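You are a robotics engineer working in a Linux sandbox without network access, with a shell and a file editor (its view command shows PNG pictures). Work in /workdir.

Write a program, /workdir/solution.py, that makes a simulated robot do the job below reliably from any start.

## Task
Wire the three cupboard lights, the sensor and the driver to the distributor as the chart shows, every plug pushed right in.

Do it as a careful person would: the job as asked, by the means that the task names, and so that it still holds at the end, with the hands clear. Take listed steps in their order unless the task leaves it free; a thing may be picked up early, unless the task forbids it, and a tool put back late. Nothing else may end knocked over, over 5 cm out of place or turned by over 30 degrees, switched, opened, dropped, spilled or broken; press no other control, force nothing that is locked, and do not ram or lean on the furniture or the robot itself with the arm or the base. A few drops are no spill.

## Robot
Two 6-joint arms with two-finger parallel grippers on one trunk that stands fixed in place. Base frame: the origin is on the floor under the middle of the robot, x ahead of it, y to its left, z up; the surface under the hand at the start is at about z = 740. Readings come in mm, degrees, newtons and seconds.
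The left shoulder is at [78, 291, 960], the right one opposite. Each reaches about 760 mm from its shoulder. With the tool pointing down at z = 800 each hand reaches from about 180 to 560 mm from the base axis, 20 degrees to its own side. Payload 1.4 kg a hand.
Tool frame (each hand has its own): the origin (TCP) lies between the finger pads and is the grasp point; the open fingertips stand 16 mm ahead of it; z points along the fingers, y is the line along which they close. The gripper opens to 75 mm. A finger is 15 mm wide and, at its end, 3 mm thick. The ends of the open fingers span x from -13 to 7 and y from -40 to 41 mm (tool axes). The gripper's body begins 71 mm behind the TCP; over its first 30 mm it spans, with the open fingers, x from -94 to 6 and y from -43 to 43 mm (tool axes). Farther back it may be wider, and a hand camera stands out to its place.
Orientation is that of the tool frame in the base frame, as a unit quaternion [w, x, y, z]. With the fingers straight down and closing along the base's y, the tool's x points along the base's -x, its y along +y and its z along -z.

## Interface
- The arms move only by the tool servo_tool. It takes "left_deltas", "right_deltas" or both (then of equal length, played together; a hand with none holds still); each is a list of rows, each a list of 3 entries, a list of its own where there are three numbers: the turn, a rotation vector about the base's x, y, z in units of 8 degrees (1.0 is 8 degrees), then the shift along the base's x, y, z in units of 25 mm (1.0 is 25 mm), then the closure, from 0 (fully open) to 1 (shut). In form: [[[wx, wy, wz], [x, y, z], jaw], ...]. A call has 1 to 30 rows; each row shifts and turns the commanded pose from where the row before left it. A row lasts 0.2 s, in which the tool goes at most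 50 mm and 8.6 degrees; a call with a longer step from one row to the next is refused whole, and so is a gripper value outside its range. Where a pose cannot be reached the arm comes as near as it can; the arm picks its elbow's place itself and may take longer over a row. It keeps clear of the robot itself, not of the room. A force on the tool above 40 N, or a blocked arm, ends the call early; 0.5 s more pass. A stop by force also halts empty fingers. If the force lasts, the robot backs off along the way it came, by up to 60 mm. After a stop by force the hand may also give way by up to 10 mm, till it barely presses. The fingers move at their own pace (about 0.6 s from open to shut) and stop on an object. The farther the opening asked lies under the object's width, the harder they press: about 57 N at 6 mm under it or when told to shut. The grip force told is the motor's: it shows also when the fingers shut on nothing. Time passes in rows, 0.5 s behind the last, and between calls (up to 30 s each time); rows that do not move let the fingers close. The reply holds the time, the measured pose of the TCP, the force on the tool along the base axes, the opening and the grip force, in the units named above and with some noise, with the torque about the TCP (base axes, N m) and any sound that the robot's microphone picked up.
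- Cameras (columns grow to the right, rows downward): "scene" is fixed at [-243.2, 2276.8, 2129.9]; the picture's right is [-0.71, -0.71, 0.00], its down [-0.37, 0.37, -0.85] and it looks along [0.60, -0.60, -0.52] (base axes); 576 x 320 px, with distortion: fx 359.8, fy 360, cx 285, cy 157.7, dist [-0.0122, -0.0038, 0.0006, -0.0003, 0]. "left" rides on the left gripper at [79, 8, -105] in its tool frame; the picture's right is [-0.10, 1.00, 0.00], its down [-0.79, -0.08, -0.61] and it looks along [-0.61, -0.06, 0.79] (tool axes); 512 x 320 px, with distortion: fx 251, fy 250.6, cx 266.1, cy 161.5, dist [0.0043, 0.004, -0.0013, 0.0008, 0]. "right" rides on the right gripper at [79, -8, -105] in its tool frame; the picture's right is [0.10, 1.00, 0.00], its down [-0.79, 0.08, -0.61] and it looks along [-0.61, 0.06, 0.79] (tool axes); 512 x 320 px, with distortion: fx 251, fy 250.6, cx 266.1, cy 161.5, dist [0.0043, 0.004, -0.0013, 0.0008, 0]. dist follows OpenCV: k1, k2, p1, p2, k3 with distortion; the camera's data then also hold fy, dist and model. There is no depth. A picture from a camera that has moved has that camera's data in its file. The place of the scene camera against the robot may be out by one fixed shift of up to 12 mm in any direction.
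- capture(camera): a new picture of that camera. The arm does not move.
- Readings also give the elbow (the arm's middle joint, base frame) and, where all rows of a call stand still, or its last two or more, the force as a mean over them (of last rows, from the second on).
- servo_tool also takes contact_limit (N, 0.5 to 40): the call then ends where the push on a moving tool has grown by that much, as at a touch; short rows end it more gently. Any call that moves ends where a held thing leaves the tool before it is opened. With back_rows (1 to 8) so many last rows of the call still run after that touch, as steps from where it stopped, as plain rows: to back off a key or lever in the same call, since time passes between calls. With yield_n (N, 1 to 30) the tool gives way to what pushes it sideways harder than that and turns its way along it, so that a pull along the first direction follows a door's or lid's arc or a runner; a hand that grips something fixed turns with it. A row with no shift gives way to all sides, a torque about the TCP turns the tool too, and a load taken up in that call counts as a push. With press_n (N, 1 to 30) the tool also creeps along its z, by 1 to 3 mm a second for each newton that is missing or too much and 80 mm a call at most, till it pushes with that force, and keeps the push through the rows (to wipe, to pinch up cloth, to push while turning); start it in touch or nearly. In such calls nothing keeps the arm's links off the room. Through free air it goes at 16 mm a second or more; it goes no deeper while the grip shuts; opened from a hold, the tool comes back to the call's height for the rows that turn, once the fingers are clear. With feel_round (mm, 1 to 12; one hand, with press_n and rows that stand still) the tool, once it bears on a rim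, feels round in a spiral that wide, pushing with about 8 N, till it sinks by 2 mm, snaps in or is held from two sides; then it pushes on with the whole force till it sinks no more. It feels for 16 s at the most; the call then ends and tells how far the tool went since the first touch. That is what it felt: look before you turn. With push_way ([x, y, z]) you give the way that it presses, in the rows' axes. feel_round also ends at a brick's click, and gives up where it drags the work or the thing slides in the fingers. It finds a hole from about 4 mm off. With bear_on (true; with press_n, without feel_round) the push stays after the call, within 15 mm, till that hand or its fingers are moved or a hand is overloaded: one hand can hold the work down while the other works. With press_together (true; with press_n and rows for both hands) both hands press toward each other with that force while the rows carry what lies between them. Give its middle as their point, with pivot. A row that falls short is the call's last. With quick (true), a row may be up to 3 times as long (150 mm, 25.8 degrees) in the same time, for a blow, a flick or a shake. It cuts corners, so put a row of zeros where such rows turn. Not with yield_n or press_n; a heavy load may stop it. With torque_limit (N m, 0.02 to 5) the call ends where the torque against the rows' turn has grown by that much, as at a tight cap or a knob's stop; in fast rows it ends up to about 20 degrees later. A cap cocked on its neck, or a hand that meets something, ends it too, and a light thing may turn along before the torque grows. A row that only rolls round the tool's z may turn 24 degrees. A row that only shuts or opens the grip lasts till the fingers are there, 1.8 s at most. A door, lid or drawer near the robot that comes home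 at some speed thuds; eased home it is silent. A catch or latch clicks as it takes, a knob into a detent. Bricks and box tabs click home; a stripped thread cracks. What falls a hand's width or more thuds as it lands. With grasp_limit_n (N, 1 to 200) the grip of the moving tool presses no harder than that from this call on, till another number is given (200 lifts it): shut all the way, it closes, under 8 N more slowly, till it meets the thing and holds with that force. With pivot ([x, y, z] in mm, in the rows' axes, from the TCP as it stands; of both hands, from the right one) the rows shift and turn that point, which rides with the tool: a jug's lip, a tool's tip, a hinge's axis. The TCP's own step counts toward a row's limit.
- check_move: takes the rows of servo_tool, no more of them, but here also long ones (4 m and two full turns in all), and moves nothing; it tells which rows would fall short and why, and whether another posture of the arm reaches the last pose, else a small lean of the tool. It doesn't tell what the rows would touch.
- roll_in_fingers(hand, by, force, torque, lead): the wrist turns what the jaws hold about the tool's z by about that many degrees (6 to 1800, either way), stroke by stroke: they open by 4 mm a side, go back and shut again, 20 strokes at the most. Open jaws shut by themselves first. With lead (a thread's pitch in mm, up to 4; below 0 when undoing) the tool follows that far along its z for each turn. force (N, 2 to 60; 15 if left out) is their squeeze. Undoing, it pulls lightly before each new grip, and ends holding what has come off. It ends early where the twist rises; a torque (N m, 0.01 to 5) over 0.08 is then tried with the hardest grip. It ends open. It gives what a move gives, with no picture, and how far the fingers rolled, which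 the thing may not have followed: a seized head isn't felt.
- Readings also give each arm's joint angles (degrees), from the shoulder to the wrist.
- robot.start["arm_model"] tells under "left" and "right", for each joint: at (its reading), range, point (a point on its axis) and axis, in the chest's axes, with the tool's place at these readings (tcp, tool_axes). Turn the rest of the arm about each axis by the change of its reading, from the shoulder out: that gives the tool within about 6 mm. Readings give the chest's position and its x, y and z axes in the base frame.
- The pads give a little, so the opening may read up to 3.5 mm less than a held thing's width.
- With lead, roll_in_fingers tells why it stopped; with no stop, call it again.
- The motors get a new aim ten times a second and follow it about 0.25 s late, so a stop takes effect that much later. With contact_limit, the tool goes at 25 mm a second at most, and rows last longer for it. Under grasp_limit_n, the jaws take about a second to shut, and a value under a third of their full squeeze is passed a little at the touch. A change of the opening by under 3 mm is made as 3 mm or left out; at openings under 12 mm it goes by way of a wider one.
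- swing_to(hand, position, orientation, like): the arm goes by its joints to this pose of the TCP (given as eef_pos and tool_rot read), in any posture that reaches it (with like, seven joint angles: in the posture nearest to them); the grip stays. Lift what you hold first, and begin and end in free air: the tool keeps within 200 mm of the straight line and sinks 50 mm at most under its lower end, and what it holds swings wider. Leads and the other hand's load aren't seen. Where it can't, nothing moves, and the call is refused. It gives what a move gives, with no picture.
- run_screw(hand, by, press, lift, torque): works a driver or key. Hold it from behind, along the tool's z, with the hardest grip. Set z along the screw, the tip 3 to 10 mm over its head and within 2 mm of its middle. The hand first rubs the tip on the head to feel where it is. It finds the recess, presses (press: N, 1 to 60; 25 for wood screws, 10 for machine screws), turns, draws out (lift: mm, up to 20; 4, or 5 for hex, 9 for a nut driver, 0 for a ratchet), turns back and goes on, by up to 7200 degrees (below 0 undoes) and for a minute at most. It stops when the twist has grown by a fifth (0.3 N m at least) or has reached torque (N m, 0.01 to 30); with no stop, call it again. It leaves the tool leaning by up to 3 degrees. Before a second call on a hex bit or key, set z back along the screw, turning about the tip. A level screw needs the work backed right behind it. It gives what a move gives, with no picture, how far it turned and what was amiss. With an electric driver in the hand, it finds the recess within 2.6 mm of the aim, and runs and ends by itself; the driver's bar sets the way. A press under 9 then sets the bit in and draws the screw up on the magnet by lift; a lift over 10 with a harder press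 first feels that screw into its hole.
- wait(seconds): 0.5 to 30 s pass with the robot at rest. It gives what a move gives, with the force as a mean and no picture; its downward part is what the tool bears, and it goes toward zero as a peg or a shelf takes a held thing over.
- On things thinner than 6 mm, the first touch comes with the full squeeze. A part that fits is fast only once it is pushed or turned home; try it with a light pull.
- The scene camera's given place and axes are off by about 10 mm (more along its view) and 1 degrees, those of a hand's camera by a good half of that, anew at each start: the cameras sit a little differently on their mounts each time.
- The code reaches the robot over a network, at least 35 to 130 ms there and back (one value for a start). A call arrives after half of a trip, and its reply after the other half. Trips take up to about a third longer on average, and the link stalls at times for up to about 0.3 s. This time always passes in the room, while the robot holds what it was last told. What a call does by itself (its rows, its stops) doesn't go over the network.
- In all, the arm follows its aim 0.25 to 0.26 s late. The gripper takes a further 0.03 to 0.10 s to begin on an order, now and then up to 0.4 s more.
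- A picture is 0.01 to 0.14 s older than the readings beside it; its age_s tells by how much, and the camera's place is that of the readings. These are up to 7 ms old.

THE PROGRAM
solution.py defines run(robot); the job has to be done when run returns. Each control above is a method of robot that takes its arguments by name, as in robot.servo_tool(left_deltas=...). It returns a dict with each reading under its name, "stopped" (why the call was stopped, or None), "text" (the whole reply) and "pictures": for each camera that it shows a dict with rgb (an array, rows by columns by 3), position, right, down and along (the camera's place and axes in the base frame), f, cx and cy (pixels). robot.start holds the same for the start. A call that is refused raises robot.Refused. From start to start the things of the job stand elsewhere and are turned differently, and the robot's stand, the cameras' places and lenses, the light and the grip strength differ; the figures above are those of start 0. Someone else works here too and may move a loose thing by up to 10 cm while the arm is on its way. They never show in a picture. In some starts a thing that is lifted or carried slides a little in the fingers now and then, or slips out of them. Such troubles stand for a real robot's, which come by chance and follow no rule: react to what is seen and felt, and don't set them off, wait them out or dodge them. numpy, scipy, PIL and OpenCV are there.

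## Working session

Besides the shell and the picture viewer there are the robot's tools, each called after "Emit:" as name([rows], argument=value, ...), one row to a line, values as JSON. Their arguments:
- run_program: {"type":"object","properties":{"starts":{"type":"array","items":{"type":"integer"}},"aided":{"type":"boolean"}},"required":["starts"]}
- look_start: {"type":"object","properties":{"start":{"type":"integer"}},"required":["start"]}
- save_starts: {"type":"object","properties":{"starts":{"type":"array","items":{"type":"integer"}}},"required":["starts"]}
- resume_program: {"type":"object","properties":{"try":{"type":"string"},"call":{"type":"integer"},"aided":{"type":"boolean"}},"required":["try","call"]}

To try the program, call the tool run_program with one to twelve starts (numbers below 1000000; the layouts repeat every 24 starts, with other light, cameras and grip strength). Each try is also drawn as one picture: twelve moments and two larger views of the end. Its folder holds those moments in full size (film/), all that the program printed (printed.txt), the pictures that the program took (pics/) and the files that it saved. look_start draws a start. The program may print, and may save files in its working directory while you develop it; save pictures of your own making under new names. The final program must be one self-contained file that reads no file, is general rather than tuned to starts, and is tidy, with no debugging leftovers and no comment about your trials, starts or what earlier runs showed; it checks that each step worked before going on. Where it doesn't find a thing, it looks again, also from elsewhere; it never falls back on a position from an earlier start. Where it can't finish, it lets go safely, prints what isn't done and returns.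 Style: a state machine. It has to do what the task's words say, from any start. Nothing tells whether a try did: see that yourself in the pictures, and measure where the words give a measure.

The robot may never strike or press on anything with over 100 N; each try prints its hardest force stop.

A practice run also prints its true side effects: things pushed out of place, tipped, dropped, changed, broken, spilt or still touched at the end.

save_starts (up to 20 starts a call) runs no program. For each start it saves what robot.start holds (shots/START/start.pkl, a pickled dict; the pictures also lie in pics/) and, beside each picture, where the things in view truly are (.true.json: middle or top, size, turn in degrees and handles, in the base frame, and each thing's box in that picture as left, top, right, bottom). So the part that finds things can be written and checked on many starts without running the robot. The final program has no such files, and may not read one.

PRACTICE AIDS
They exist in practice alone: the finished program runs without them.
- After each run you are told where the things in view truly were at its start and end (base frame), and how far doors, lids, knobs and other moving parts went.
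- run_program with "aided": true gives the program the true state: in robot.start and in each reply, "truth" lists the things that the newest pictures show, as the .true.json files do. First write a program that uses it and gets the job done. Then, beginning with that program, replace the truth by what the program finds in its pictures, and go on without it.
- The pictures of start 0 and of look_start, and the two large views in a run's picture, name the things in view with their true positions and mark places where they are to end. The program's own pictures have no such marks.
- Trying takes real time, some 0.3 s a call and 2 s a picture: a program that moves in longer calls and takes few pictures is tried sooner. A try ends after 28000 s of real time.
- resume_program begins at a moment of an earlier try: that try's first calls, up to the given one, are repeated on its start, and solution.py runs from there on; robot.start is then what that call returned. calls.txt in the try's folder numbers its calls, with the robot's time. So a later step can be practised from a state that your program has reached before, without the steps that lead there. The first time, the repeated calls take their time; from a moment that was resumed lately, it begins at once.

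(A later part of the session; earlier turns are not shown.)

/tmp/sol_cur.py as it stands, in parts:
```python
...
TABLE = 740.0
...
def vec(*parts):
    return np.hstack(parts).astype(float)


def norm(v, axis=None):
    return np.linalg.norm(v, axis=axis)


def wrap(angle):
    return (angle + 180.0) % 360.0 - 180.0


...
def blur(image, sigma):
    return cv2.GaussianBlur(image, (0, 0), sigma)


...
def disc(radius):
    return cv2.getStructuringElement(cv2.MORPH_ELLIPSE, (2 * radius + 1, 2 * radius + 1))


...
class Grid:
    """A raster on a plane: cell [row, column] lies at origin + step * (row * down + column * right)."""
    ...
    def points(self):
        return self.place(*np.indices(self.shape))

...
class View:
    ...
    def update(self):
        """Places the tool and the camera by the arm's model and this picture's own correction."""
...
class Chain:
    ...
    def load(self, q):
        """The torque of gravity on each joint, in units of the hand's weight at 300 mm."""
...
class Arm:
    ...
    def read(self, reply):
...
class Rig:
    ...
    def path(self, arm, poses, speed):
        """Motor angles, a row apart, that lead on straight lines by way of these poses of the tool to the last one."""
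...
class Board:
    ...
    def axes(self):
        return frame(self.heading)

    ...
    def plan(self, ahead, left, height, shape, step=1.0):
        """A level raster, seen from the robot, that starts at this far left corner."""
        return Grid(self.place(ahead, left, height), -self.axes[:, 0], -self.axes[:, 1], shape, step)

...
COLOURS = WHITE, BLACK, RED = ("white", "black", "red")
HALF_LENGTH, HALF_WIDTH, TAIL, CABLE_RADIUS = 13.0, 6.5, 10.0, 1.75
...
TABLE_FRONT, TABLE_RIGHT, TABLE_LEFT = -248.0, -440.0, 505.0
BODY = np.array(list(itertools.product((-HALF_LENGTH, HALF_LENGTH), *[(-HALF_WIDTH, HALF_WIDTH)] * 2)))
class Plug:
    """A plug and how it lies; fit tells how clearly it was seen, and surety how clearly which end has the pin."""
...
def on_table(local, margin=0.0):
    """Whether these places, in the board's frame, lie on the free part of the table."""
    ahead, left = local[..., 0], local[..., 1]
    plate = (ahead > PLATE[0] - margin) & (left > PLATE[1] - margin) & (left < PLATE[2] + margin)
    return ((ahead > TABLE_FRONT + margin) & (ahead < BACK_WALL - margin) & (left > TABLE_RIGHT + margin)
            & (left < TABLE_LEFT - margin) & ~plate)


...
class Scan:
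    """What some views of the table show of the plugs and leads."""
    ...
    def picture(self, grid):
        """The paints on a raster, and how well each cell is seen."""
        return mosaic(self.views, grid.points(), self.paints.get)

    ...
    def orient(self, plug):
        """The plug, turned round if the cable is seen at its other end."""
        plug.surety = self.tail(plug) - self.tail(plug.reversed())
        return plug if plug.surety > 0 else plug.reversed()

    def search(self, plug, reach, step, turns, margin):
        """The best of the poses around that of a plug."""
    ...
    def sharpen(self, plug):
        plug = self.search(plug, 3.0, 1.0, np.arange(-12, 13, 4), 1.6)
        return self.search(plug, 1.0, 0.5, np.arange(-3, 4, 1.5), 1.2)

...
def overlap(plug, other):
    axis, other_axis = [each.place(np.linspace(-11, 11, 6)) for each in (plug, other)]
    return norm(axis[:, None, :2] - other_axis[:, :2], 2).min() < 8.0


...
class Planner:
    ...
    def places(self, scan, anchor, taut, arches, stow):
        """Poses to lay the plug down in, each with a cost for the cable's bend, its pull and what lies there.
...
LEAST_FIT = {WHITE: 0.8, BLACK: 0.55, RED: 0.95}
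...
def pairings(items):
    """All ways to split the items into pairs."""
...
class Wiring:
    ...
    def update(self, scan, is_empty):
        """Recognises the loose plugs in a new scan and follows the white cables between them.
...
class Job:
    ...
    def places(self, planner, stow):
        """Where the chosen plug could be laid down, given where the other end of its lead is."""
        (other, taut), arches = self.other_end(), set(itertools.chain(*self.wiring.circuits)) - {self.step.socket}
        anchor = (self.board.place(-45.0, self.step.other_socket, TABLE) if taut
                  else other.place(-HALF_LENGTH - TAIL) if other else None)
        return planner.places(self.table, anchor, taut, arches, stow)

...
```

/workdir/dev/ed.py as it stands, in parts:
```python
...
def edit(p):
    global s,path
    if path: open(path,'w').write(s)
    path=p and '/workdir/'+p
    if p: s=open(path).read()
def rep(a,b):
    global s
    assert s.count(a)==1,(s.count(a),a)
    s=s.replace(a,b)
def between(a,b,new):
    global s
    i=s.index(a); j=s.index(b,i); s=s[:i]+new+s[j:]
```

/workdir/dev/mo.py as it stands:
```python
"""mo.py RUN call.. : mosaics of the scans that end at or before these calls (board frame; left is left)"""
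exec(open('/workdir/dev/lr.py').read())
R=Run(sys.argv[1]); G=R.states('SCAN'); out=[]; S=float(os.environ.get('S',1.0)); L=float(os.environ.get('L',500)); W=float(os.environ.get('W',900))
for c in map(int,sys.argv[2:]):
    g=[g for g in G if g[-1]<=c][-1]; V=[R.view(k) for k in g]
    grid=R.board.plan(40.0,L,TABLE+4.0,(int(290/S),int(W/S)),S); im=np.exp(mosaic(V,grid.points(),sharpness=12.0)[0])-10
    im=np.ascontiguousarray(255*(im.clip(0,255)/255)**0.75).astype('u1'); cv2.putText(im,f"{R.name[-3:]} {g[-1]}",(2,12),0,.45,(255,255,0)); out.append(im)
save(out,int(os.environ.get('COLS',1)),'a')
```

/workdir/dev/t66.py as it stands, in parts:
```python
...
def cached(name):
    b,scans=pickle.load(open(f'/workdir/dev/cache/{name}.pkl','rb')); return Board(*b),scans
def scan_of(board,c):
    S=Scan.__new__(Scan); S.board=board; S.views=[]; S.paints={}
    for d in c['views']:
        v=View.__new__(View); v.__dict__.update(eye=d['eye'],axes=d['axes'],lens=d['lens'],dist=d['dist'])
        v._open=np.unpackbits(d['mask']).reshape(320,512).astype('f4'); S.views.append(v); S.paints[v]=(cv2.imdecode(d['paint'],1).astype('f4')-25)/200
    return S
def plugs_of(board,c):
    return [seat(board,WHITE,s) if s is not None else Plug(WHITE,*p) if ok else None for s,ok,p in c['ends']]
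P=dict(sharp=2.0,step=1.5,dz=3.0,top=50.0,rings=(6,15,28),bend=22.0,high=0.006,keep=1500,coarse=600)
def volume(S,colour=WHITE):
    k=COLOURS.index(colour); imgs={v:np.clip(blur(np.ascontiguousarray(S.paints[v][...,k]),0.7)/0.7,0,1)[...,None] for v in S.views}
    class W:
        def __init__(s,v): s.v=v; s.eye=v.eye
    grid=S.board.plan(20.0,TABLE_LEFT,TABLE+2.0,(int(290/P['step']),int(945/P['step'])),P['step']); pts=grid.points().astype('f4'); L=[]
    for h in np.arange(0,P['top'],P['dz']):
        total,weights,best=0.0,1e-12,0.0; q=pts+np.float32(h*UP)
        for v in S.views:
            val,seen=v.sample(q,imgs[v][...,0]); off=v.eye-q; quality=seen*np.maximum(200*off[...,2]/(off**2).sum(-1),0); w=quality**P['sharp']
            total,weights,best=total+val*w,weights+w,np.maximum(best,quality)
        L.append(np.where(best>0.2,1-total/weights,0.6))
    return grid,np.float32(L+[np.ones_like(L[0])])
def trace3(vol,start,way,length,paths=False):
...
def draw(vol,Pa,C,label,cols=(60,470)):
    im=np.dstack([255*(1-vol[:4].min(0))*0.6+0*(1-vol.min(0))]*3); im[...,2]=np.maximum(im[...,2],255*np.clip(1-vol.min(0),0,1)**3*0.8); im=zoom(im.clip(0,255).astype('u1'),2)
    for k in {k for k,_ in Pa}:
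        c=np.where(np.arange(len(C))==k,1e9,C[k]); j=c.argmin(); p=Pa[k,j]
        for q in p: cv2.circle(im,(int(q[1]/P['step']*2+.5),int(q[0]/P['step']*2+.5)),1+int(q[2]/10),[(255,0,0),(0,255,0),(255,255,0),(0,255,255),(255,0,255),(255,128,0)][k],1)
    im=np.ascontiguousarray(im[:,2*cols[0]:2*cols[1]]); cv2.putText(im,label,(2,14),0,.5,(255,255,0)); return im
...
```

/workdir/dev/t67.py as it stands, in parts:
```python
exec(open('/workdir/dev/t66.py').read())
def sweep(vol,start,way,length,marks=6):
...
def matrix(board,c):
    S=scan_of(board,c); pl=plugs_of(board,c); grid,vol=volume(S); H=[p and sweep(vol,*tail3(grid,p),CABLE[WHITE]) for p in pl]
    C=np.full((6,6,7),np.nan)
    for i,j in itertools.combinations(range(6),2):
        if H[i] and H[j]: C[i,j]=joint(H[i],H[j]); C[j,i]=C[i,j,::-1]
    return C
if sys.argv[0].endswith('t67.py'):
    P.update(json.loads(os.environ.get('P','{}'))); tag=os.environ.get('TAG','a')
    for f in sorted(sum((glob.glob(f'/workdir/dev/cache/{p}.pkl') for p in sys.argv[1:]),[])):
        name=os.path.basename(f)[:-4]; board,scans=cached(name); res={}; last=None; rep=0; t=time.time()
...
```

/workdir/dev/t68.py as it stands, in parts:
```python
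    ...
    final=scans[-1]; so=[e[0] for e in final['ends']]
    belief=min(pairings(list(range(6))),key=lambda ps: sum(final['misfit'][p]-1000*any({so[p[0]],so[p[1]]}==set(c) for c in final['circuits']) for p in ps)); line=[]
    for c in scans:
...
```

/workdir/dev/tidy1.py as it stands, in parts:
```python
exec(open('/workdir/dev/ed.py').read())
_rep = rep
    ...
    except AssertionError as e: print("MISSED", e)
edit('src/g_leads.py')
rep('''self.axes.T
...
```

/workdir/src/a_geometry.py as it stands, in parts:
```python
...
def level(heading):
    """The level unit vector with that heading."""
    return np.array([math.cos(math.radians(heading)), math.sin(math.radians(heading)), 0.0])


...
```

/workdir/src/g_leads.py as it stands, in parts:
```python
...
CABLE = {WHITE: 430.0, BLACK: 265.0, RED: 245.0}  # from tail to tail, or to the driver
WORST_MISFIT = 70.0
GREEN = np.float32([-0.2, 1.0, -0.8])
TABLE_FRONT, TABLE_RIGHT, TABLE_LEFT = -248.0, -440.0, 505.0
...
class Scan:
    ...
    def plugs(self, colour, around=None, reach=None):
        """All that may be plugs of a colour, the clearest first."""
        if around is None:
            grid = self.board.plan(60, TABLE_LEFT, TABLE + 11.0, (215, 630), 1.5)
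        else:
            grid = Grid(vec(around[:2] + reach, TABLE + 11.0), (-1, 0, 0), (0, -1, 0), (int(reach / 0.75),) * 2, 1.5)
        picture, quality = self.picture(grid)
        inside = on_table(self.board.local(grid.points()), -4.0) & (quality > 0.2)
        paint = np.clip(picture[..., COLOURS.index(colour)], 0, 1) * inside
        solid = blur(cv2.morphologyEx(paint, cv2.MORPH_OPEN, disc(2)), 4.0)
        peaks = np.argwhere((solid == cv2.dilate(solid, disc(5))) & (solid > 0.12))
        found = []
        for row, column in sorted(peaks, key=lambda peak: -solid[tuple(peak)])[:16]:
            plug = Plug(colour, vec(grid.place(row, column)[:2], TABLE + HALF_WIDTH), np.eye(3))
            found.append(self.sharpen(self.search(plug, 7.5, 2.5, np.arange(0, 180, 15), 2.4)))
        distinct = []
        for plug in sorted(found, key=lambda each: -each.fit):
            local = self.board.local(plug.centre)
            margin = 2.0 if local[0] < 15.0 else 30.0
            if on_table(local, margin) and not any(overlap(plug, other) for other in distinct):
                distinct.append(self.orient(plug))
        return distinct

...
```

View /workdir/view/a.png

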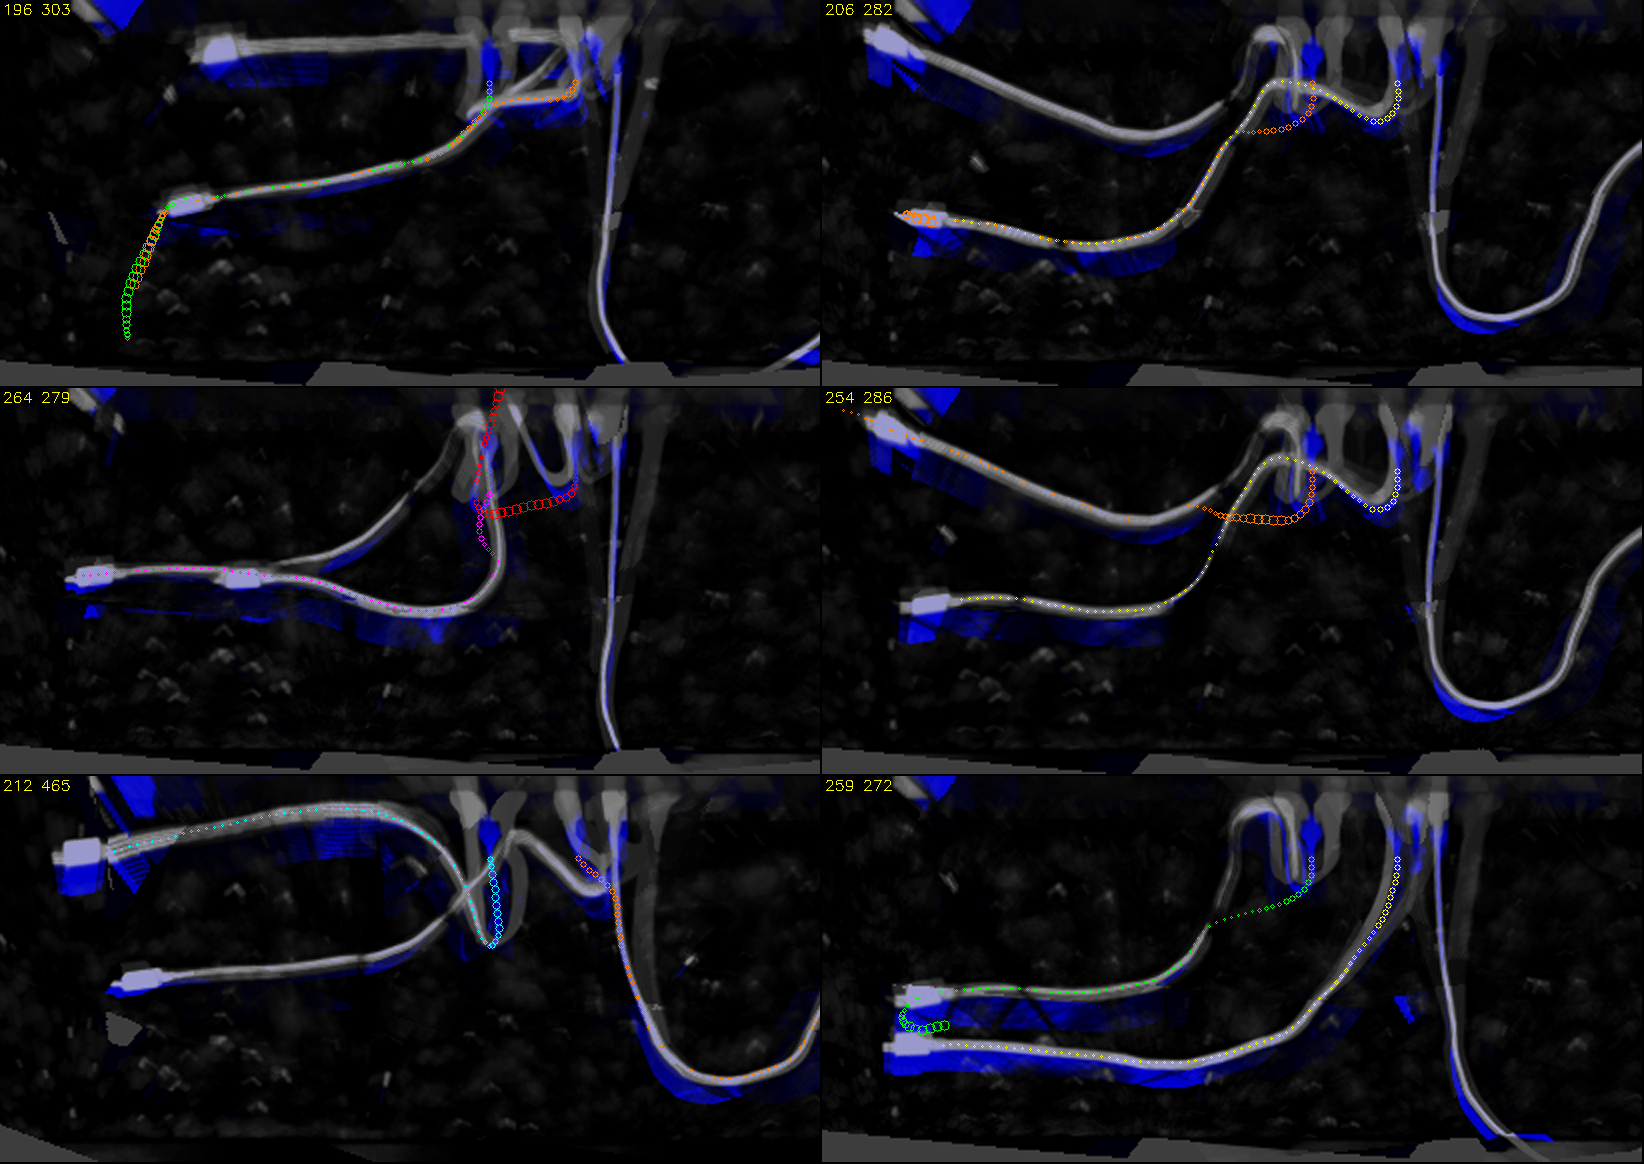

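```bash
cd /workdir; python3 - <<'E'
s=open('dev/t66.py').read()
s=s.replace("    return grid,np.float32(L+[np.ones_like(L[0])])","    return grid,P['gain']*np.float32(L+[np.ones_like(L[0])])**P['power']").replace("rings=(6,15,28),","rings=(6,15,28),gain=1.0,power=1.0,")
s=s.replace("    im=np.dstack([255*(1-vol[:4]","    vol=(vol/P['gain'])**(1/P['power']); im=np.dstack([255*(1-vol[:4]")
s=s.replace("def volume(S,","P.update(json.loads(os.environ.get('P','{}')))\ndef volume(S,")
open('dev/t66.py','w').write(s)
E
cat > dev/t69.py <<'E'
"""t69.py TAG 'json' : test set = last scan with 4 seated and first with 2 seated of each run"""
import os; os.environ['OMP_NUM_THREADS']=os.environ['OPENBLAS_NUM_THREADS']='1'
exec(open('/workdir/dev/t67.py').read())
cv2.setNumThreads(1)
def cases():
    for f in sorted(glob.glob('/workdir/dev/cache/*.pkl')):
        name=os.path.basename(f)[:-4]; board,scans=cached(name)
        if not scans: continue
        final=scans[-1]; so=[e[0] for e in final['ends']]
        belief=min(pairings(list(range(6))),key=lambda ps: sum(final['misfit'][p]-1000*any({so[p[0]],so[p[1]]}==set(c) for c in final['circuits']) for p in ps))
        n=lambda c: sum(e[0] is not None for e in c['ends']); full=[c for c in scans if all(e[1] or e[0] is not None for e in c['ends'])]
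        if name.endswith('260'): belief=[(0,5),(1,4),(2,3)]
        pick=[c for c in full if n(c)==4][-1:]
        if name.endswith('277'): pick=[c for c in scans if c['call']==361]
        for c in pick: yield name,board,c,belief
def margins(R,W):
    out=[]
    for name,call,C,belief,s,terms in R:
        C=np.minimum(C.min(2),W); ok=[ps for ps in pairings(list(range(6))) if not any(s[a] in terms and s[b] in terms for a,b in ps)]
        cost=lambda ps: sum(C[p] for p in ps); out.append(min(cost(ps) for ps in ok if ps!=belief)-cost(belief))
    return np.array(out)
if sys.argv[0].endswith('t69.py'):
  np.set_printoptions(precision=0,suppress=True,linewidth=200); base=dict(P); CS=list(cases())
  for js in sys.argv[1:]:
    P.clear(); P.update(base); P.update(json.loads(js)); t=time.time()
    R=[(name,c['call'],matrix(board,c),belief,[e[0] for e in c['ends']],[t for t,_ in c['circuits']]) for name,board,c,belief in CS]
    pickle.dump(R,open('/workdir/dev/r69_%s.pkl'%re.sub(r'\W','',js),'wb'))
    T=np.array([[C.min(2)[p] for p in b] for _,_,C,b,*_ in R]); print(js,len(R),round((time.time()-t)/len(R),1),'true',np.percentile(T,[10,50,75,90,95]))
    for W in (70,110,160):
        M=margins(R,W); print('  W',W,np.percentile(M,[10,25,50]),[(R[k][0][-3:],round(M[k])) for k in M.argsort()[:9]],flush=True)
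E
(python3 dev/t69.py '{}' '{"gain":4,"power":3}' > /tmp/c1.txt 2>&1 & python3 dev/t69.py '{"gain":2.5,"power":2}' '{"gain":5,"power":5}' > /tmp/c2.txt 2>&1; wait); cat /tmp/c1.txt /tmp/c2.txt
```

```text
{} 47 4.4 true [ 15.  21.  42. 278. 468.]
  W 70 [ 7. 28. 50.] [('196', 0), ('467', 1), ('198', 5), ('264', 6), ('254', 6), ('224', 8), ('195', 8), ('206', 10), ('258', 14)]
  W 110 [ 8. 28. 70.] [('196', -23), ('467', 1), ('198', 5), ('254', 6), ('224', 8), ('195', 8), ('264', 10), ('206', 10), ('258', 14)]
  W 160 [ 7. 23. 72.] [('196', -118), ('218', -7), ('467', 1), ('198', 5), ('254', 6), ('224', 8), ('195', 8), ('264', 10), ('206', 10)]
{"gain":4,"power":3} 47 4.1 true [  8.  12.  32. 134. 332.]
  W 70 [ 6. 37. 59.] [('196', -21), ('467', 0), ('264', 0), ('195', 2), ('198', 5), ('224', 7), ('258', 10), ('229', 14), ('257', 23)]
  W 110 [ 6. 34. 84.] [('196', -57), ('264', -32), ('467', 0), ('195', 2), ('198', 5), ('224', 7), ('258', 10), ('236', 13), ('254', 13)]
  W 160 [  4.  34. 106.] [('196', -76), ('254', -11), ('264', -10), ('467', 0), ('195', 2), ('198', 5), ('224', 7), ('258', 10), ('236', 13)]
{"gain":2.5,"power":2} 47 4.4 true [ 11.  15.  40. 107. 213.]
  W 70 [ 7. 33. 57.] [('196', -3), ('467', 0), ('264', 0), ('195', 5), ('198', 5), ('224', 8), ('258', 12), ('229', 15), ('225', 25)]
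  W 110 [ 5. 42. 91.] [('196', -41), ('467', 0), ('264', 1), ('254', 3), ('195', 5), ('198', 5), ('224', 8), ('258', 12), ('229', 20)]
  W 160 [  5.  44. 124.] [('196', -85), ('264', -22), ('467', 0), ('254', 3), ('195', 5), ('198', 5), ('224', 8), ('258', 12), ('229', 20)]
{"gain":5,"power":5} 47 4.0 true [  6.  10.  27. 166. 406.]
  W 70 [ 8. 43. 61.] [('196', -36), ('264', -5), ('195', 0), ('198', 4), ('224', 7), ('258', 8), ('229', 10), ('225', 20), ('212', 22)]
  W 110 [ 6. 39. 86.] [('196', -76), ('264', -45), ('195', 0), ('198', 4), ('254', 4), ('224', 7), ('258', 8), ('236', 9), ('229', 14)]
  W 160 [  2.  39. 104.] [('196', -125), ('264', -95), ('236', -41), ('254', -11), ('195', 0), ('198', 4), ('224', 7), ('258', 8), ('229', 14)]
```

```bash
cd /workdir; for r in 032_start196 053_start264; do grep -E "scan white|plan white|TROUBLE" runs/$r/log.txt | sed -E 's/, [0-9.]+, [0-9.]+\)/)/g; s/\.0//g; s/ z \[.*\]//' | cut -c1-170 | head -22; done; L=400 W=620 S=0.85 COLS=2 python3 dev/mo.py 032_start196 130 180 219 384; cp view/a.png /tmp/a1.png; L=400 W=620 S=0.85 COLS=2 python3 dev/mo.py 053_start264 140 200 235 433; python3 -c "
import cv2,numpy as np; cv2.imwrite('/workdir/view/a.png',np.vstack([cv2.imread('/tmp/a1.png'),cv2.imread('/workdir/view/a.png')]))"
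```

```text
[88 118s] scan white 6 [([-214, 310], 92), ([-86, -226], -100), ([-199, -164], -89), ([-132, 274], 102), ([-22, 240], 80), ([-26, -184], -85)]
[121 181s] scan white 6 [([-213, 310], 90), ([-86, -226], -100), ([-133, 274], 101), ([-199, -164], -87), ([-22, 240], 80), ([-26, -185], -85)]
[121 181s] plan white [ -86. -226.] -100 to 48 right cost 1.3  PICK along -3 roll 0 goal None
[123 187s] plan white [ -85. -225.] -98 to 48 right cost 1.2  PICK along -3 roll 0 goal None
[172 266s] scan white 5 [([-199, -164], -89), ([-214, 310], 90), ([-133, 273], 103), ([-20, 250], 99), ([-26, -185], -85)]
[172 266s] plan white [ -26. -185.] -85 to -16 right cost 0.4  PICK along -3 roll 0 goal None
[175 274s] plan white [ -25. -183.] -85 to -16 right cost 0.4  PICK along -3 roll 0 goal None
[219 346s] scan white 4 [([-199, -163], -88), ([-214, 310], 90), ([-133, 275], 103), ([-21, 250], 99)]
[251 404s] scan white 4 [([-214, 310], 90), ([-199, -164], -88), ([-133, 276], 103), ([-20, 251], 100)]
[251 404s] plan white [-214.  310.] 90 to -48 left cost 1.8  PICK along -3 roll 0 goal None
[254 412s] plan white [-214.  309.] 92 to -48 right cost 1.9  PICK along -3 roll 0 goal None
[303 498s] scan white 3 [([-186, -246], -47), ([-134, 276], 104), ([-20, 250], 100)]
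[303 498s] plan white [-186. -246.] -47 to -223 right cost 0.3  PICK along -3 roll 0 goal None
[306 506s] plan white [-186. -246.] -45 to -223 right cost 0.3  PICK along -3 roll 0 goal None
[353 572s] scan white 2 [([-133, 276], 101), ([-20, 250], 101), ([-6, -242], -82)]
[384 622s] scan white 2 [([-134, 277], 96), ([-20, 251], 100), ([-7, -241], 107)]
[384 622s] plan white [-20. 251.] 100 to 213 left cost 5, 80)
[388 633s] plan white [-19. 251.] 96 to 213 left cost 4.9, 76)
[399 655s] plan white [-80. 229.] 77 to 213 left cost 0.4  PICK along -3 roll 0 goal None
[402 663s] plan white [-83. 235.] 96 to 213 left cost 1.4  PICK along -3 roll 0 goal None
[456 736s] scan white 1 [([-134, 277], 96), ([-66, 65], -23)]
[456 736s] plan white [-134.  277.] 96 to 297 left cost 1  PICK along -3 roll 0 goal None
[85 120s] scan white 6 [([-104, -241], -90), ([-121, 340], 96), ([-225, -173], -97), ([-176, 299], 84), ([-71, -131], -86), ([-123, 233], 92)]
[136 215s] scan white 6 [([-121, 340], 96), ([-104, -241], -90), ([-225, -172], -98), ([-177, 299], 84), ([-122, 232], 92), ([-71, -130], -86), ([-118, 199], -86)]
[136 215s] plan white [ -71. -130.] -86 to 48 left cost 0.2  PICK along -3 roll 0 goal None
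[140 226s] plan white [ -70. -130.] -85 to 48 left cost 0.2  PICK along -3 roll 0 goal None
[185 298s] scan white 5 [([-121, 346], 96), ([-104, -241], -89), ([-225, -172], -97), ([-123, 233], 90), ([-176, 300], 82)]
[185 298s] plan white [-104. -241.] -89 to -16 left cost 1  PICK along -3 roll 0 goal None
[189 309s] plan white [-104. -240.] -93 to -16 left cost 1  PICK along -3 roll 0 goal None
[235 390s] scan white 4 [([-121, 345], 96), ([-225, -172], -97), ([-177, 299], 82), ([-123, 233], 93)]
[235 390s] plan white [-177.  299.] 82 to -48 left cost 0.3  PICK along -3 roll 0 goal None
[238 397s] plan white [-176.  299.] 84 to -48 left cost 0.3  PICK along -3 roll 0 goal None
[279 471s] scan white 3 [([-121, 345], 96), ([-228, -238], -43), ([-123, 233], 93)]
[309 528s] scan white 3 [([-228, -237], -41), ([-121, 344], 96), ([-122, 232], 92)]
[309 528s] plan white [-228. -237.] -41 to -223 right cost 3.3, -41)
[313 537s] plan white [-228. -237.] -43 to -223 right cost 2.9, -43)
[323 557s] plan white [-187. -236.] -42 to -223 right cost 0.7  PICK along -3 roll 0 goal None
[326 560s] plan white [-185. -235.] -44 to -223 right cost 0.7  PICK along -3 roll 0 goal None
[373 627s] scan white 2 [([-121, 344], 96), ([-123, 232], 92)]
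[373 627s] plan white [-123.  232.] 92 to 297 left cost 2.3, 92)
[375 634s] plan white [-122.  233.] 92 to 297 left cost 2.2, 92)
[403 677s] scan white 2 [([-121, 344], 97), ([-144, 278], 90), ([-53, 59], -9)]
[433 734s] scan white 2 [([-121, 344], 99), ([-145, 279], 90), ([-51, 60], -11)]
[433 734s] plan white [-121.  344.] 99 to 213 left cost 0.4  PICK along -3 roll 0 goal None
```

View /workdir/view/a.png

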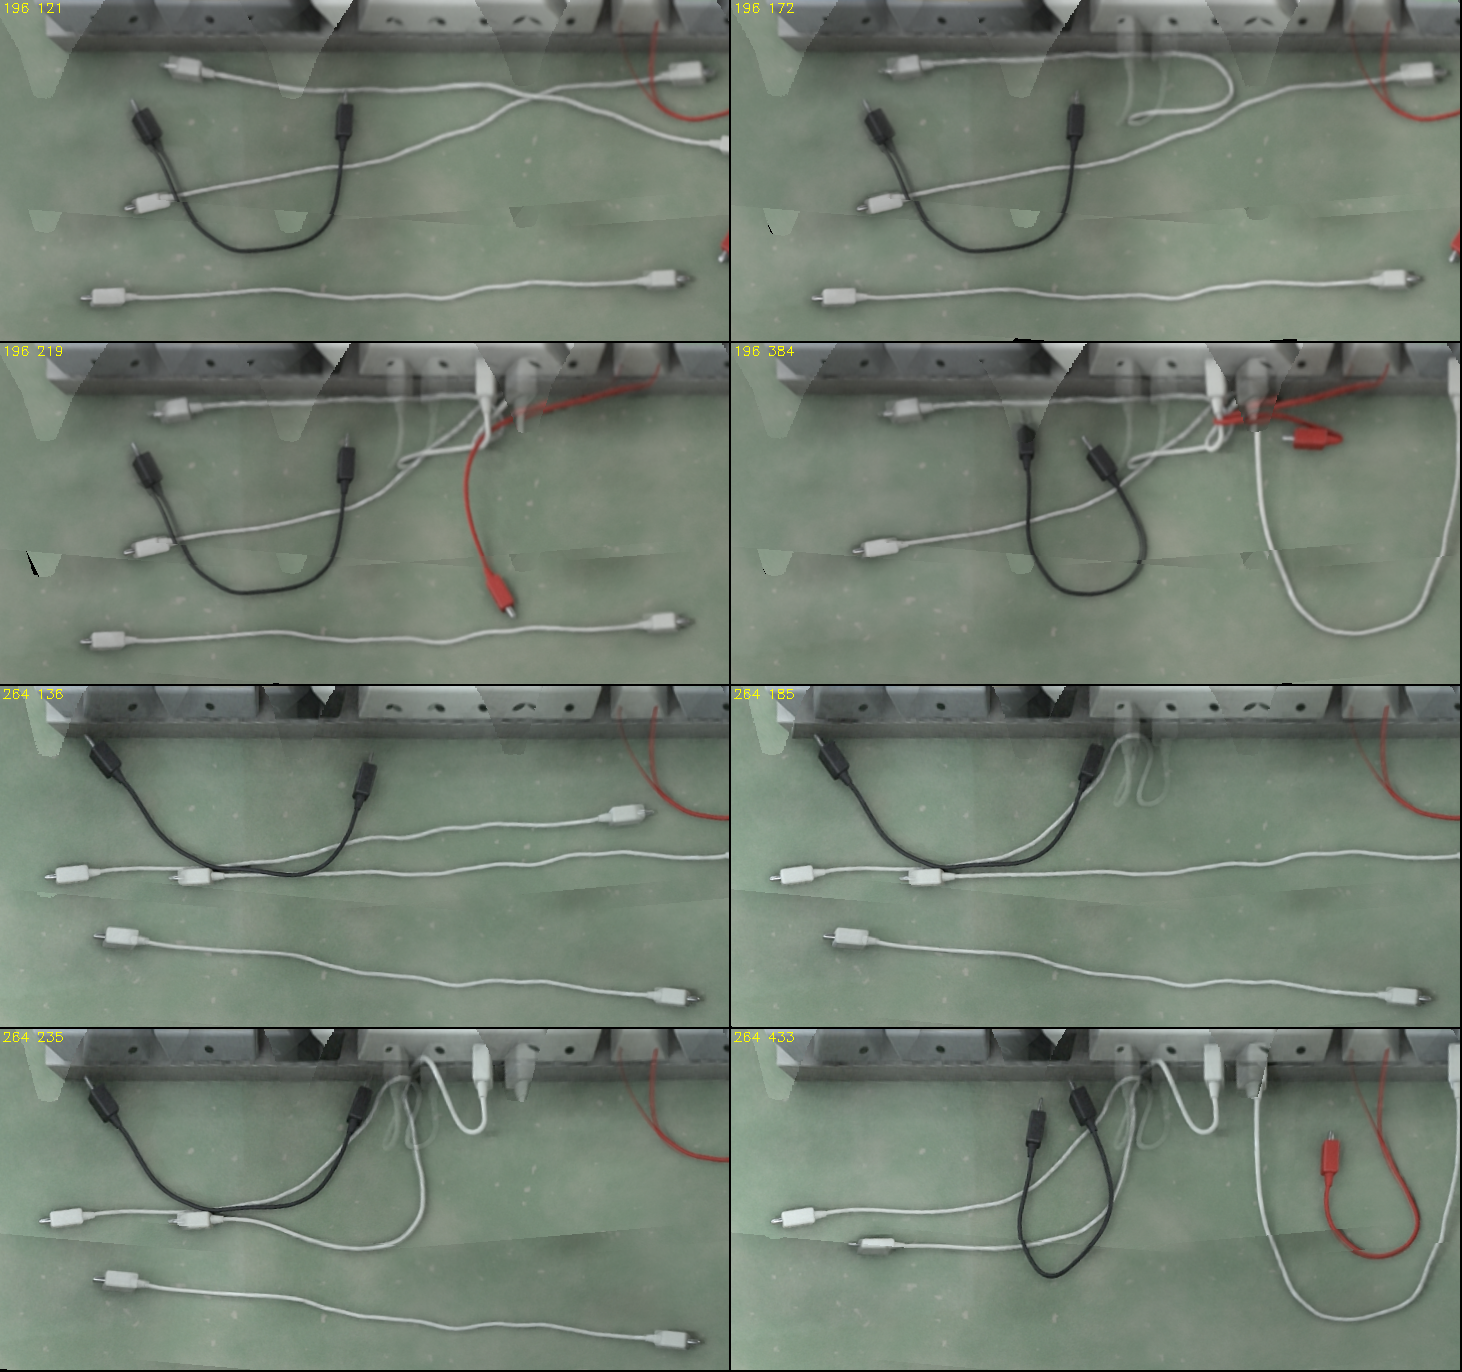

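```bash
cd /workdir; export OMP_NUM_THREADS=1 OPENBLAS_NUM_THREADS=1 TAG=b P='{"gain":2.5,"power":2}'; nohup python3 dev/t67.py '053_*' '041_*' '040_start299' '040_start323' > /tmp/c1.txt 2>&1 &
cd /workdir; export OMP_NUM_THREADS=1 OPENBLAS_NUM_THREADS=1 TAG=b P='{"gain":2.5,"power":2}'; nohup python3 dev/t67.py '032_*' '033_*' '040_start347' '040_start275' > /tmp/c2.txt 2>&1 &
cd /workdir; cp -r src old/src053; cat > dev/t70.py <<'E'
"""greedy plug detection against the old one, on cached scans"""
import os; os.environ['OMP_NUM_THREADS']=os.environ['OPENBLAS_NUM_THREADS']='1'
exec(open('/workdir/dev/t66.py').read())
def plugs2(self, colour, around=None, reach=None):
        if around is None:
            grid = self.board.plan(60, TABLE_LEFT, TABLE + 11.0, (215, 630), 1.5)
        else:
            grid = Grid(vec(around[:2] + reach, TABLE + 11.0), (-1, 0, 0), (0, -1, 0), (int(reach / 0.75),) * 2, 1.5)
        (picture, quality), places = self.picture(grid), grid.points()
        inside = on_table(self.board.local(places), -4.0) & (quality > 0.2)
        solid = cv2.morphologyEx(np.clip(picture[..., COLOURS.index(colour)], 0, 1) * inside, cv2.MORPH_OPEN, disc(2))
        found = []
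        while len(found) < 18 and (heap := blur(solid, 4.0)).max() > 0.12:
            peak = Plug(colour, vec(places.reshape(-1, 3)[heap.argmax(), :2], TABLE + HALF_WIDTH), np.eye(3))
            found.append(self.sharpen(self.search(peak, 7.5, 2.5, np.arange(0, 180, 15), 2.4)))
            body = np.abs((places - found[-1].centre) @ found[-1].axes[:, :2]) < BODY[-1, :2] + 3.0
            solid[body.all(2) | (norm(places[..., :2] - peak.centre[:2], 2) < 7.0)] = 0.0
        distinct = []
        for plug in sorted(found, key=lambda each: -each.fit):
            local = self.board.local(plug.centre)
            margin = 2.0 if local[0] < 15.0 else 30.0
            if on_table(local, margin) and not any(overlap(plug, other) for other in distinct):
                distinct.append(self.orient(plug))
        return distinct
if sys.argv[0].endswith('t70.py'):
  sh=lambda b,p:(b.local(p.centre)[:2].round().astype(int).tolist(),round(p.heading),round(float(p.fit),2))
  for f in sorted(sum((glob.glob(f'/workdir/dev/cache/{p}.pkl') for p in sys.argv[1:]),[])):
    name=os.path.basename(f)[:-4]; board,scans=cached(name)
    for c in scans[::int(os.environ.get('EVERY',1))]:
        S=scan_of(board,c)
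        for colour in COLOURS[:int(os.environ.get('NC',1))]:
            a,b=[[p for p in f(S,colour) if p.fit>LEAST_FIT[colour]] for f in (Scan.plugs,plugs2)]
            only=lambda a,b:[sh(board,p) for p in a if not any(norm(p.centre-q.centre)<4 for q in b)]
            if only(a,b) or only(b,a): print(name[-3:],c['call'],colour,'lost',only(a,b),'new',only(b,a),flush=True)
E
python3 dev/t70.py 053_start277
```

```text
Traceback (most recent call last):
  File "/workdir/dev/t70.py", line 32, in <module>
    a,b=[[p for p in f(S,colour) if p.fit>LEAST_FIT[colour]] for f in (Scan.plugs,plugs2)]
                     ~^^^^^^^^^^
  File "/tmp/sol_cur.py", line 1245, in plugs
    found.append(self.sharpen(self.search(plug, 7.5, 2.5, np.arange(0, 180, 15), 2.4)))
                              ~~~~~~~~~~~^^^^^^^^^^^^^^^^^^^^^^^^^^^^^^^^^^^^^^^^^^^^
  File "/tmp/sol_cur.py", line 1224, in search
    fits = self.fits(plug.colour, centres, axes, margin)
  File "/tmp/sol_cur.py", line 1201, in fits
    for weight, view, image in self.witnesses(colour, centres.mean(0)):
                               ~~~~~~~~~~~~~~^^^^^^^^^^^^^^^^^^^^^^^^^
  File "/tmp/sol_cur.py", line 1194, in witnesses
    rated = [(view.sample(point)[1] * (view.eye[2] - TABLE) / norm(view.eye - point) ** 2, view)
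              ~~~~~~~~~~~^^^^^^^
  File "/tmp/sol_cur.py", line 209, in sample
    return lookup(self.log if image is None else image, u, v), lookup(self.open_mask(), u, v) > 0.99
                  ^^^^^^^^
AttributeError: 'View' object has no attribute 'log'
```

```bash
cd /workdir; sed -i "s/S.views.append(v); S.paints\[v\]=/v.log=v._open; S.views.append(v); S.paints[v]=/" dev/t66.py; python3 dev/t70.py 053_start277
```

```text
277 245 white lost [] new [([-19, 349], -84, 1.45)]
277 313 white lost [] new [([-19, 349], -82, 1.43)]
277 408 white lost [] new [([-19, 348], -82, 1.35)]
277 438 white lost [] new [([-17, 349], 96, 1.45)]
277 457 white lost [] new [([-17, 349], 92, 1.48)]
277 491 white lost [] new [([-17, 349], 94, 1.46)]
277 510 white lost [] new [([-17, 350], -88, 1.41)]
277 529 white lost [] new [([-16, 348], 93, 1.5)]
277 548 white lost [] new [([-17, 349], 92, 1.63)]
277 567 white lost [([-24, 362], 136, 1.44)] new [([-36, 358], 58, 1.47)]
277 586 white lost [] new [([-17, 350], -88, 1.49), ([-10, -241], 6, 0.93)]
277 605 white lost [] new [([-17, 349], 94, 1.47)]
277 704 white lost [] new [([-14, -240], 31, 0.92)]
```

```bash
cd /workdir; cat > dev/t71.py <<'E'
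"""pairing filter on the cached traces"""
exec(open('/workdir/dev/t66.py').read())
W=float(os.environ.get('W',50)); K=float(os.environ.get('K',7)); Z=float(os.environ.get('Z',20)); CAP=120
PA=[frozenset(map(frozenset,p)) for p in pairings(list(range(6)))]; worst=[]
def doubt(a,b):
    if a is None or b is None: return 8.0
    return math.log(norm(a.centre-b.centre)**2+(0.5*min(abs(wrap(a.heading-b.heading)),60))**2+9)
for f in sorted(glob.glob('/workdir/dev/resb/*.pkl')):
    name=os.path.basename(f)[:-4]; res=pickle.load(open(f,'rb')); board,scans=cached(name)
    if not scans: continue
    final=scans[-1]; so=[e[0] for e in final['ends']]
    belief=min(pairings(list(range(6))),key=lambda ps: sum(final['misfit'][p]-1000*any({so[p[0]],so[p[1]]}==set(c) for c in final['circuits']) for p in ps)); line=[]
    if name.endswith('260'): belief=[(0,5),(1,4),(2,3)]
    b=PA.index(frozenset(map(frozenset,belief))); odds=np.zeros(15); old=[None]*6; C=None
    for c in scans:
        C=res.get(c['call'],C); now=plugs_of(board,c); s=[e[0] for e in c['ends']]; loose=[k for k in range(6) if s[k] is None]
        for i,j in itertools.combinations(loose,2):
            sw=max(0,doubt(old[i],now[j])+doubt(old[j],now[i])-doubt(old[i],now[i])-doubt(old[j],now[j])); t={i:j,j:i}
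            odds=np.minimum(odds,K*sw+odds[[PA.index(frozenset(frozenset(t.get(k,k) for k in p) for p in ps)) for ps in PA]])
        old=[p or o for p,o in zip(now,old)]
        M=np.minimum(np.nan_to_num(C.min(2),nan=W),W); e=np.array([sum(M[tuple(p)] for p in ps) for ps in PA]); e-=e.min(); worst.append((e[b],name[-3:],c['call']))
        odds=odds+e*e/(e+Z); odds=np.minimum(odds-odds.min(),CAP)
        terms=[t for t,_ in c['circuits']]; ok=[k for k,ps in enumerate(PA) if k!=b and not any(all(s[a] in terms for a in p) for p in ps)]
        if len(loose)>1: line.append(f"{odds[ok].min()-odds[b]:.0f}")
    print(name[-3:],' '.join(line))
print([(round(a),n,c) for a,n,c in sorted(worst)[::-1][:25]])
E
sleep 560; cat /tmp/c1.txt /tmp/c2.txt | wc -l
```

```text
25
```

```bash
sleep 420; cat /tmp/c1.txt /tmp/c2.txt | wc -l; pgrep -f t67 | wc -l
```

```text
43
2
```

```bash
cd /workdir; while pgrep -f t67 >/dev/null; do sleep 5; done; python3 dev/t71.py
```

```text
193 67 98 114 72 81 120 120 120
194 25 49 72 112 120 120 120 120 120 120 120 120
195 69 120 87 50 62 76 80 59
196 19 73 91 91 91 91 91 91
198 2 4 6 9 23 34 44 45 46 48 49 51
199 66 120 120 119 96 106 110 120 103
203 44 81 92 104 120 115 118 119 97 111 113 120 111 119 118 118 115 117 120 120 120 120
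206 56 97 105 95 105 115 116 117
207 66 120 95 88 108 108 111 106
209 70 120 120 120 120 120 120 120
211 69 120 96 67 95 105 109 102
212 30 82 105 120 120 80 83 85 87 89
216 70 111 96 43 71 100 102 101
218 29 54 79 120 120 120 120 120 120
220 25 84 99 78 99 96 96 120 120
221 68 120 120 120 102 94 94 119 120
224 57 109 74 86 96 98 107 109
225 69 120 120 120 71 84 96 110
227 41 72 90 106 95 95 95 95 120 93 101
229 29 57 84 111 94 92 86 92 92 88 89 85
232 32 59 86 98 120 120 62 36 65 85 92 99 120
236 48 97 101 29 33 38 82 120 93 120
237 70 120 120 120 120 109 80 120 120 120 120
239 15 60 105 120 100 63 71 79 97 97 115 120
275 39 73 78 102 103 47 92 77 80 98 98 110 111 111 108 110 107 109 110 111 111 112 107 105 109 108 111 111 109 111 111 111 109 105 106 110 112 109 111 111 107 107 108 112
299 38 73 69 98 63 33 27 56 81 105 105 106 46 75 88 91 92 93 30 57 84
323 47 90 81 106 82 63 88 111 91 91 118 52 71
347 47 86 68 90 108 50 72 97 120 120 81 98 115 120 120 120 120 88 88 88 88 91 120 120 100 88
252 65 120 117 110 120 120 120 120
253 28 53 78 103 120 120 92 96 100 120 120
254 59 82 102 107 104 104 104 108
255 68 120 92 71 96 99 99 85
371 29 51 64 103 92 92 94 120 120 100 120 84
395 45 81 65 110 120 120 120 120 120 102 118 120 77 85 85 85 85 71 71 71 120 79 101 120 119 120 97 107 85 114
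419 43 69 86 120 52 98 120 118 120 97 97 97 120 94 109
443 48 88 68 111 93 93 120 84 55 60
256 22 38 54 62 92 120 111 120 120 120
257 69 120 120 120 120 120 120 120
258 70 93 116 72 114 47 49 53 58
259 70 120 98 84 97 98 98 97
260 53 104 102 31 31 31 35 41 47 63 79 89 98 115 112 108 114 115 96
261 71 120 120 120 108 67 94 94 119 120
262 68 120 120 84 62 88 98 106 104
264 70 114 105 100 96 96 98 55 55
265 63 120 120 112 120 120 120 120
277 29 58 93 48 9 28 26 30 34 40 45 49 49 49 53 55 57 41 43 48 21 -38
467 28 58 117 120 53 86 107 106 107 111 53 114 114 120 114 114 79 87 96 89 34
[(53, '277', 654), (47, '277', 891), (45, '277', 790), (30, '277', 704), (28, '277', 731), (13, '299', 260), (4, '443', 589), (3, '236', 265), (3, '299', 398), (2, '198', 701), (2, '264', 617), (2, '260', 201), (2, '260', 235), (2, '260', 218), (1, '419', 388), (1, '395', 542), (1, '371', 346), (1, '467', 448), (1, '467', 417), (1, '419', 434), (1, '419', 404), (0, '347', 715), (0, '395', 510), (0, '395', 586), (0, '443', 336)]
```

```bash
cd /workdir; cat > /tmp/e1.py <<'E'
exec(open('/workdir/dev/ed.py').read())
edit('src/g_leads.py')
rep('''WORST_MISFIT = 70.0
''','''STRIDES, LAYER, LAYERS = 72, 3.0, 17  # a white cable is followed in so many strides, through layers so thick
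STRIDE = CABLE[WHITE] / STRIDES
# The ways in which a cable may bend in one stride, as tangents sideways and upward.
BENDS = np.array([(0.0, 0.0)] + [size * level(angle)[:2] for size in (0.1, 0.27, 0.53) for angle in range(0, 360, 45)])
''')
between('''        picture, quality = self.picture(grid)
        inside = on_table(self.board.local(grid.points()), -4.0)''','''        distinct = []
''','''        (picture, quality), places, found = self.picture(grid), grid.points(), []
        inside = on_table(self.board.local(places), -4.0) & (quality > 0.2)
        solid = cv2.morphologyEx(np.clip(picture[..., COLOURS.index(colour)], 0, 1) * inside, cv2.MORPH_OPEN, disc(2))
        while len(found) < 18 and (heaps := blur(solid, 4.0)).max() > 0.12:
            peak = Plug(colour, vec(places.reshape(-1, 3)[heaps.argmax(), :2], TABLE + HALF_WIDTH), np.eye(3))
            found.append(self.sharpen(self.search(peak, 7.5, 2.5, np.arange(0, 180, 15), 2.4)))
            body = np.abs((places - found[-1].centre) @ found[-1].axes[:, :2]) < BODY[-1, :2] + 3.0
            solid[body.all(2) | (norm(places[..., :2] - peak.centre[:2], 2) < 7.0)] = 0.0
''')
edit(None)
E
cat dev/ed.py; sed -n 1,94p src/a_geometry.py
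```

```text
path=None
def edit(p):
    global s,path
    if path: open(path,'w').write(s)
    path=p and '/workdir/'+p
    if p: s=open(path).read()
def rep(a,b):
    global s
    assert s.count(a)==1,(s.count(a),a)
    s=s.replace(a,b)
def between(a,b,new):
    global s
    i=s.index(a); j=s.index(b,i); s=s[:i]+new+s[j:]
"""Wires three cupboard lights, a sensor and a driver to a distributor, as the chart behind them shows."""

import collections
import enum
import functools
import itertools
import math

import cv2
import numpy as np
from scipy import ndimage, optimize, sparse
from scipy.sparse import csgraph

# ----------------------------------------------------------------------------------------------------------------
# Geometry and pictures (mm; angles in degrees unless they are rotation vectors)
# ----------------------------------------------------------------------------------------------------------------

TABLE = 740.0
UP = np.array([0.0, 0.0, 1.0])
HANDS = ("left", "right")


def vec(*parts):
    return np.hstack(parts).astype(float)


def norm(v, axis=None):
    return np.linalg.norm(v, axis=axis)


def wrap(angle):
    return (angle + 180.0) % 360.0 - 180.0


def heading_of(v):
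    return math.degrees(math.atan2(v[1], v[0]))


def level(heading):
    """The level unit vector with that heading."""
    return np.array([math.cos(math.radians(heading)), math.sin(math.radians(heading)), 0.0])


def skew(v):
    v = np.asarray(v, float)
    m = np.zeros(v.shape[:-1] + (3, 3))
    m[..., 0, 1], m[..., 0, 2], m[..., 1, 2] = -v[..., 2], v[..., 1], -v[..., 0]
    return m - np.swapaxes(m, -1, -2)


def turn(rotvec):
    return cv2.Rodrigues(np.asarray(rotvec, float))[0]


def rotvec_of(rot):
    sine = 0.5 * np.array([rot[2, 1] - rot[1, 2], rot[0, 2] - rot[2, 0], rot[1, 0] - rot[0, 1]])
    if np.trace(rot) > 2.9:
        return sine * (1.0 + sine @ sine / 6.0)
    return cv2.Rodrigues(rot)[0].ravel()


def nearest_rotation(m):
    u, _, vt = np.linalg.svd(np.asarray(m, float))
    return u @ vt


def from_quaternion(q):
    q = np.asarray(q, float) / norm(q)
    k = skew(q[1:])
    return np.eye(3) + 2.0 * q[0] * k + 2.0 * k @ k


def frame(heading, pitch=0.0, roll=0.0):
    """Axes of a thing that points along heading, its nose raised by pitch, its top leaning to the right by roll."""
    heading, pitch, roll = np.radians([heading, pitch, roll])
    return turn([0, 0, heading]) @ turn([0, -pitch, 0]) @ turn([roll, 0, 0])


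def tool_axes(heading, tilt=0.0, roll=0.0):
    """The tool's axes with the camera behind it and the fingers slanting forward from straight down by tilt."""
    return frame(heading, 0.0, roll) @ frame(0.0, tilt) @ np.diag([-1.0, 1.0, -1.0])


def blur(image, sigma):
    return cv2.GaussianBlur(image, (0, 0), sigma)


def masked_blur(image, weight, sigma):
    total = blur(weight, sigma) + 1e-4
    if image.ndim == 3:
        weight, total = weight[..., None], total[..., None]
    return blur(image * weight, sigma) / total
```

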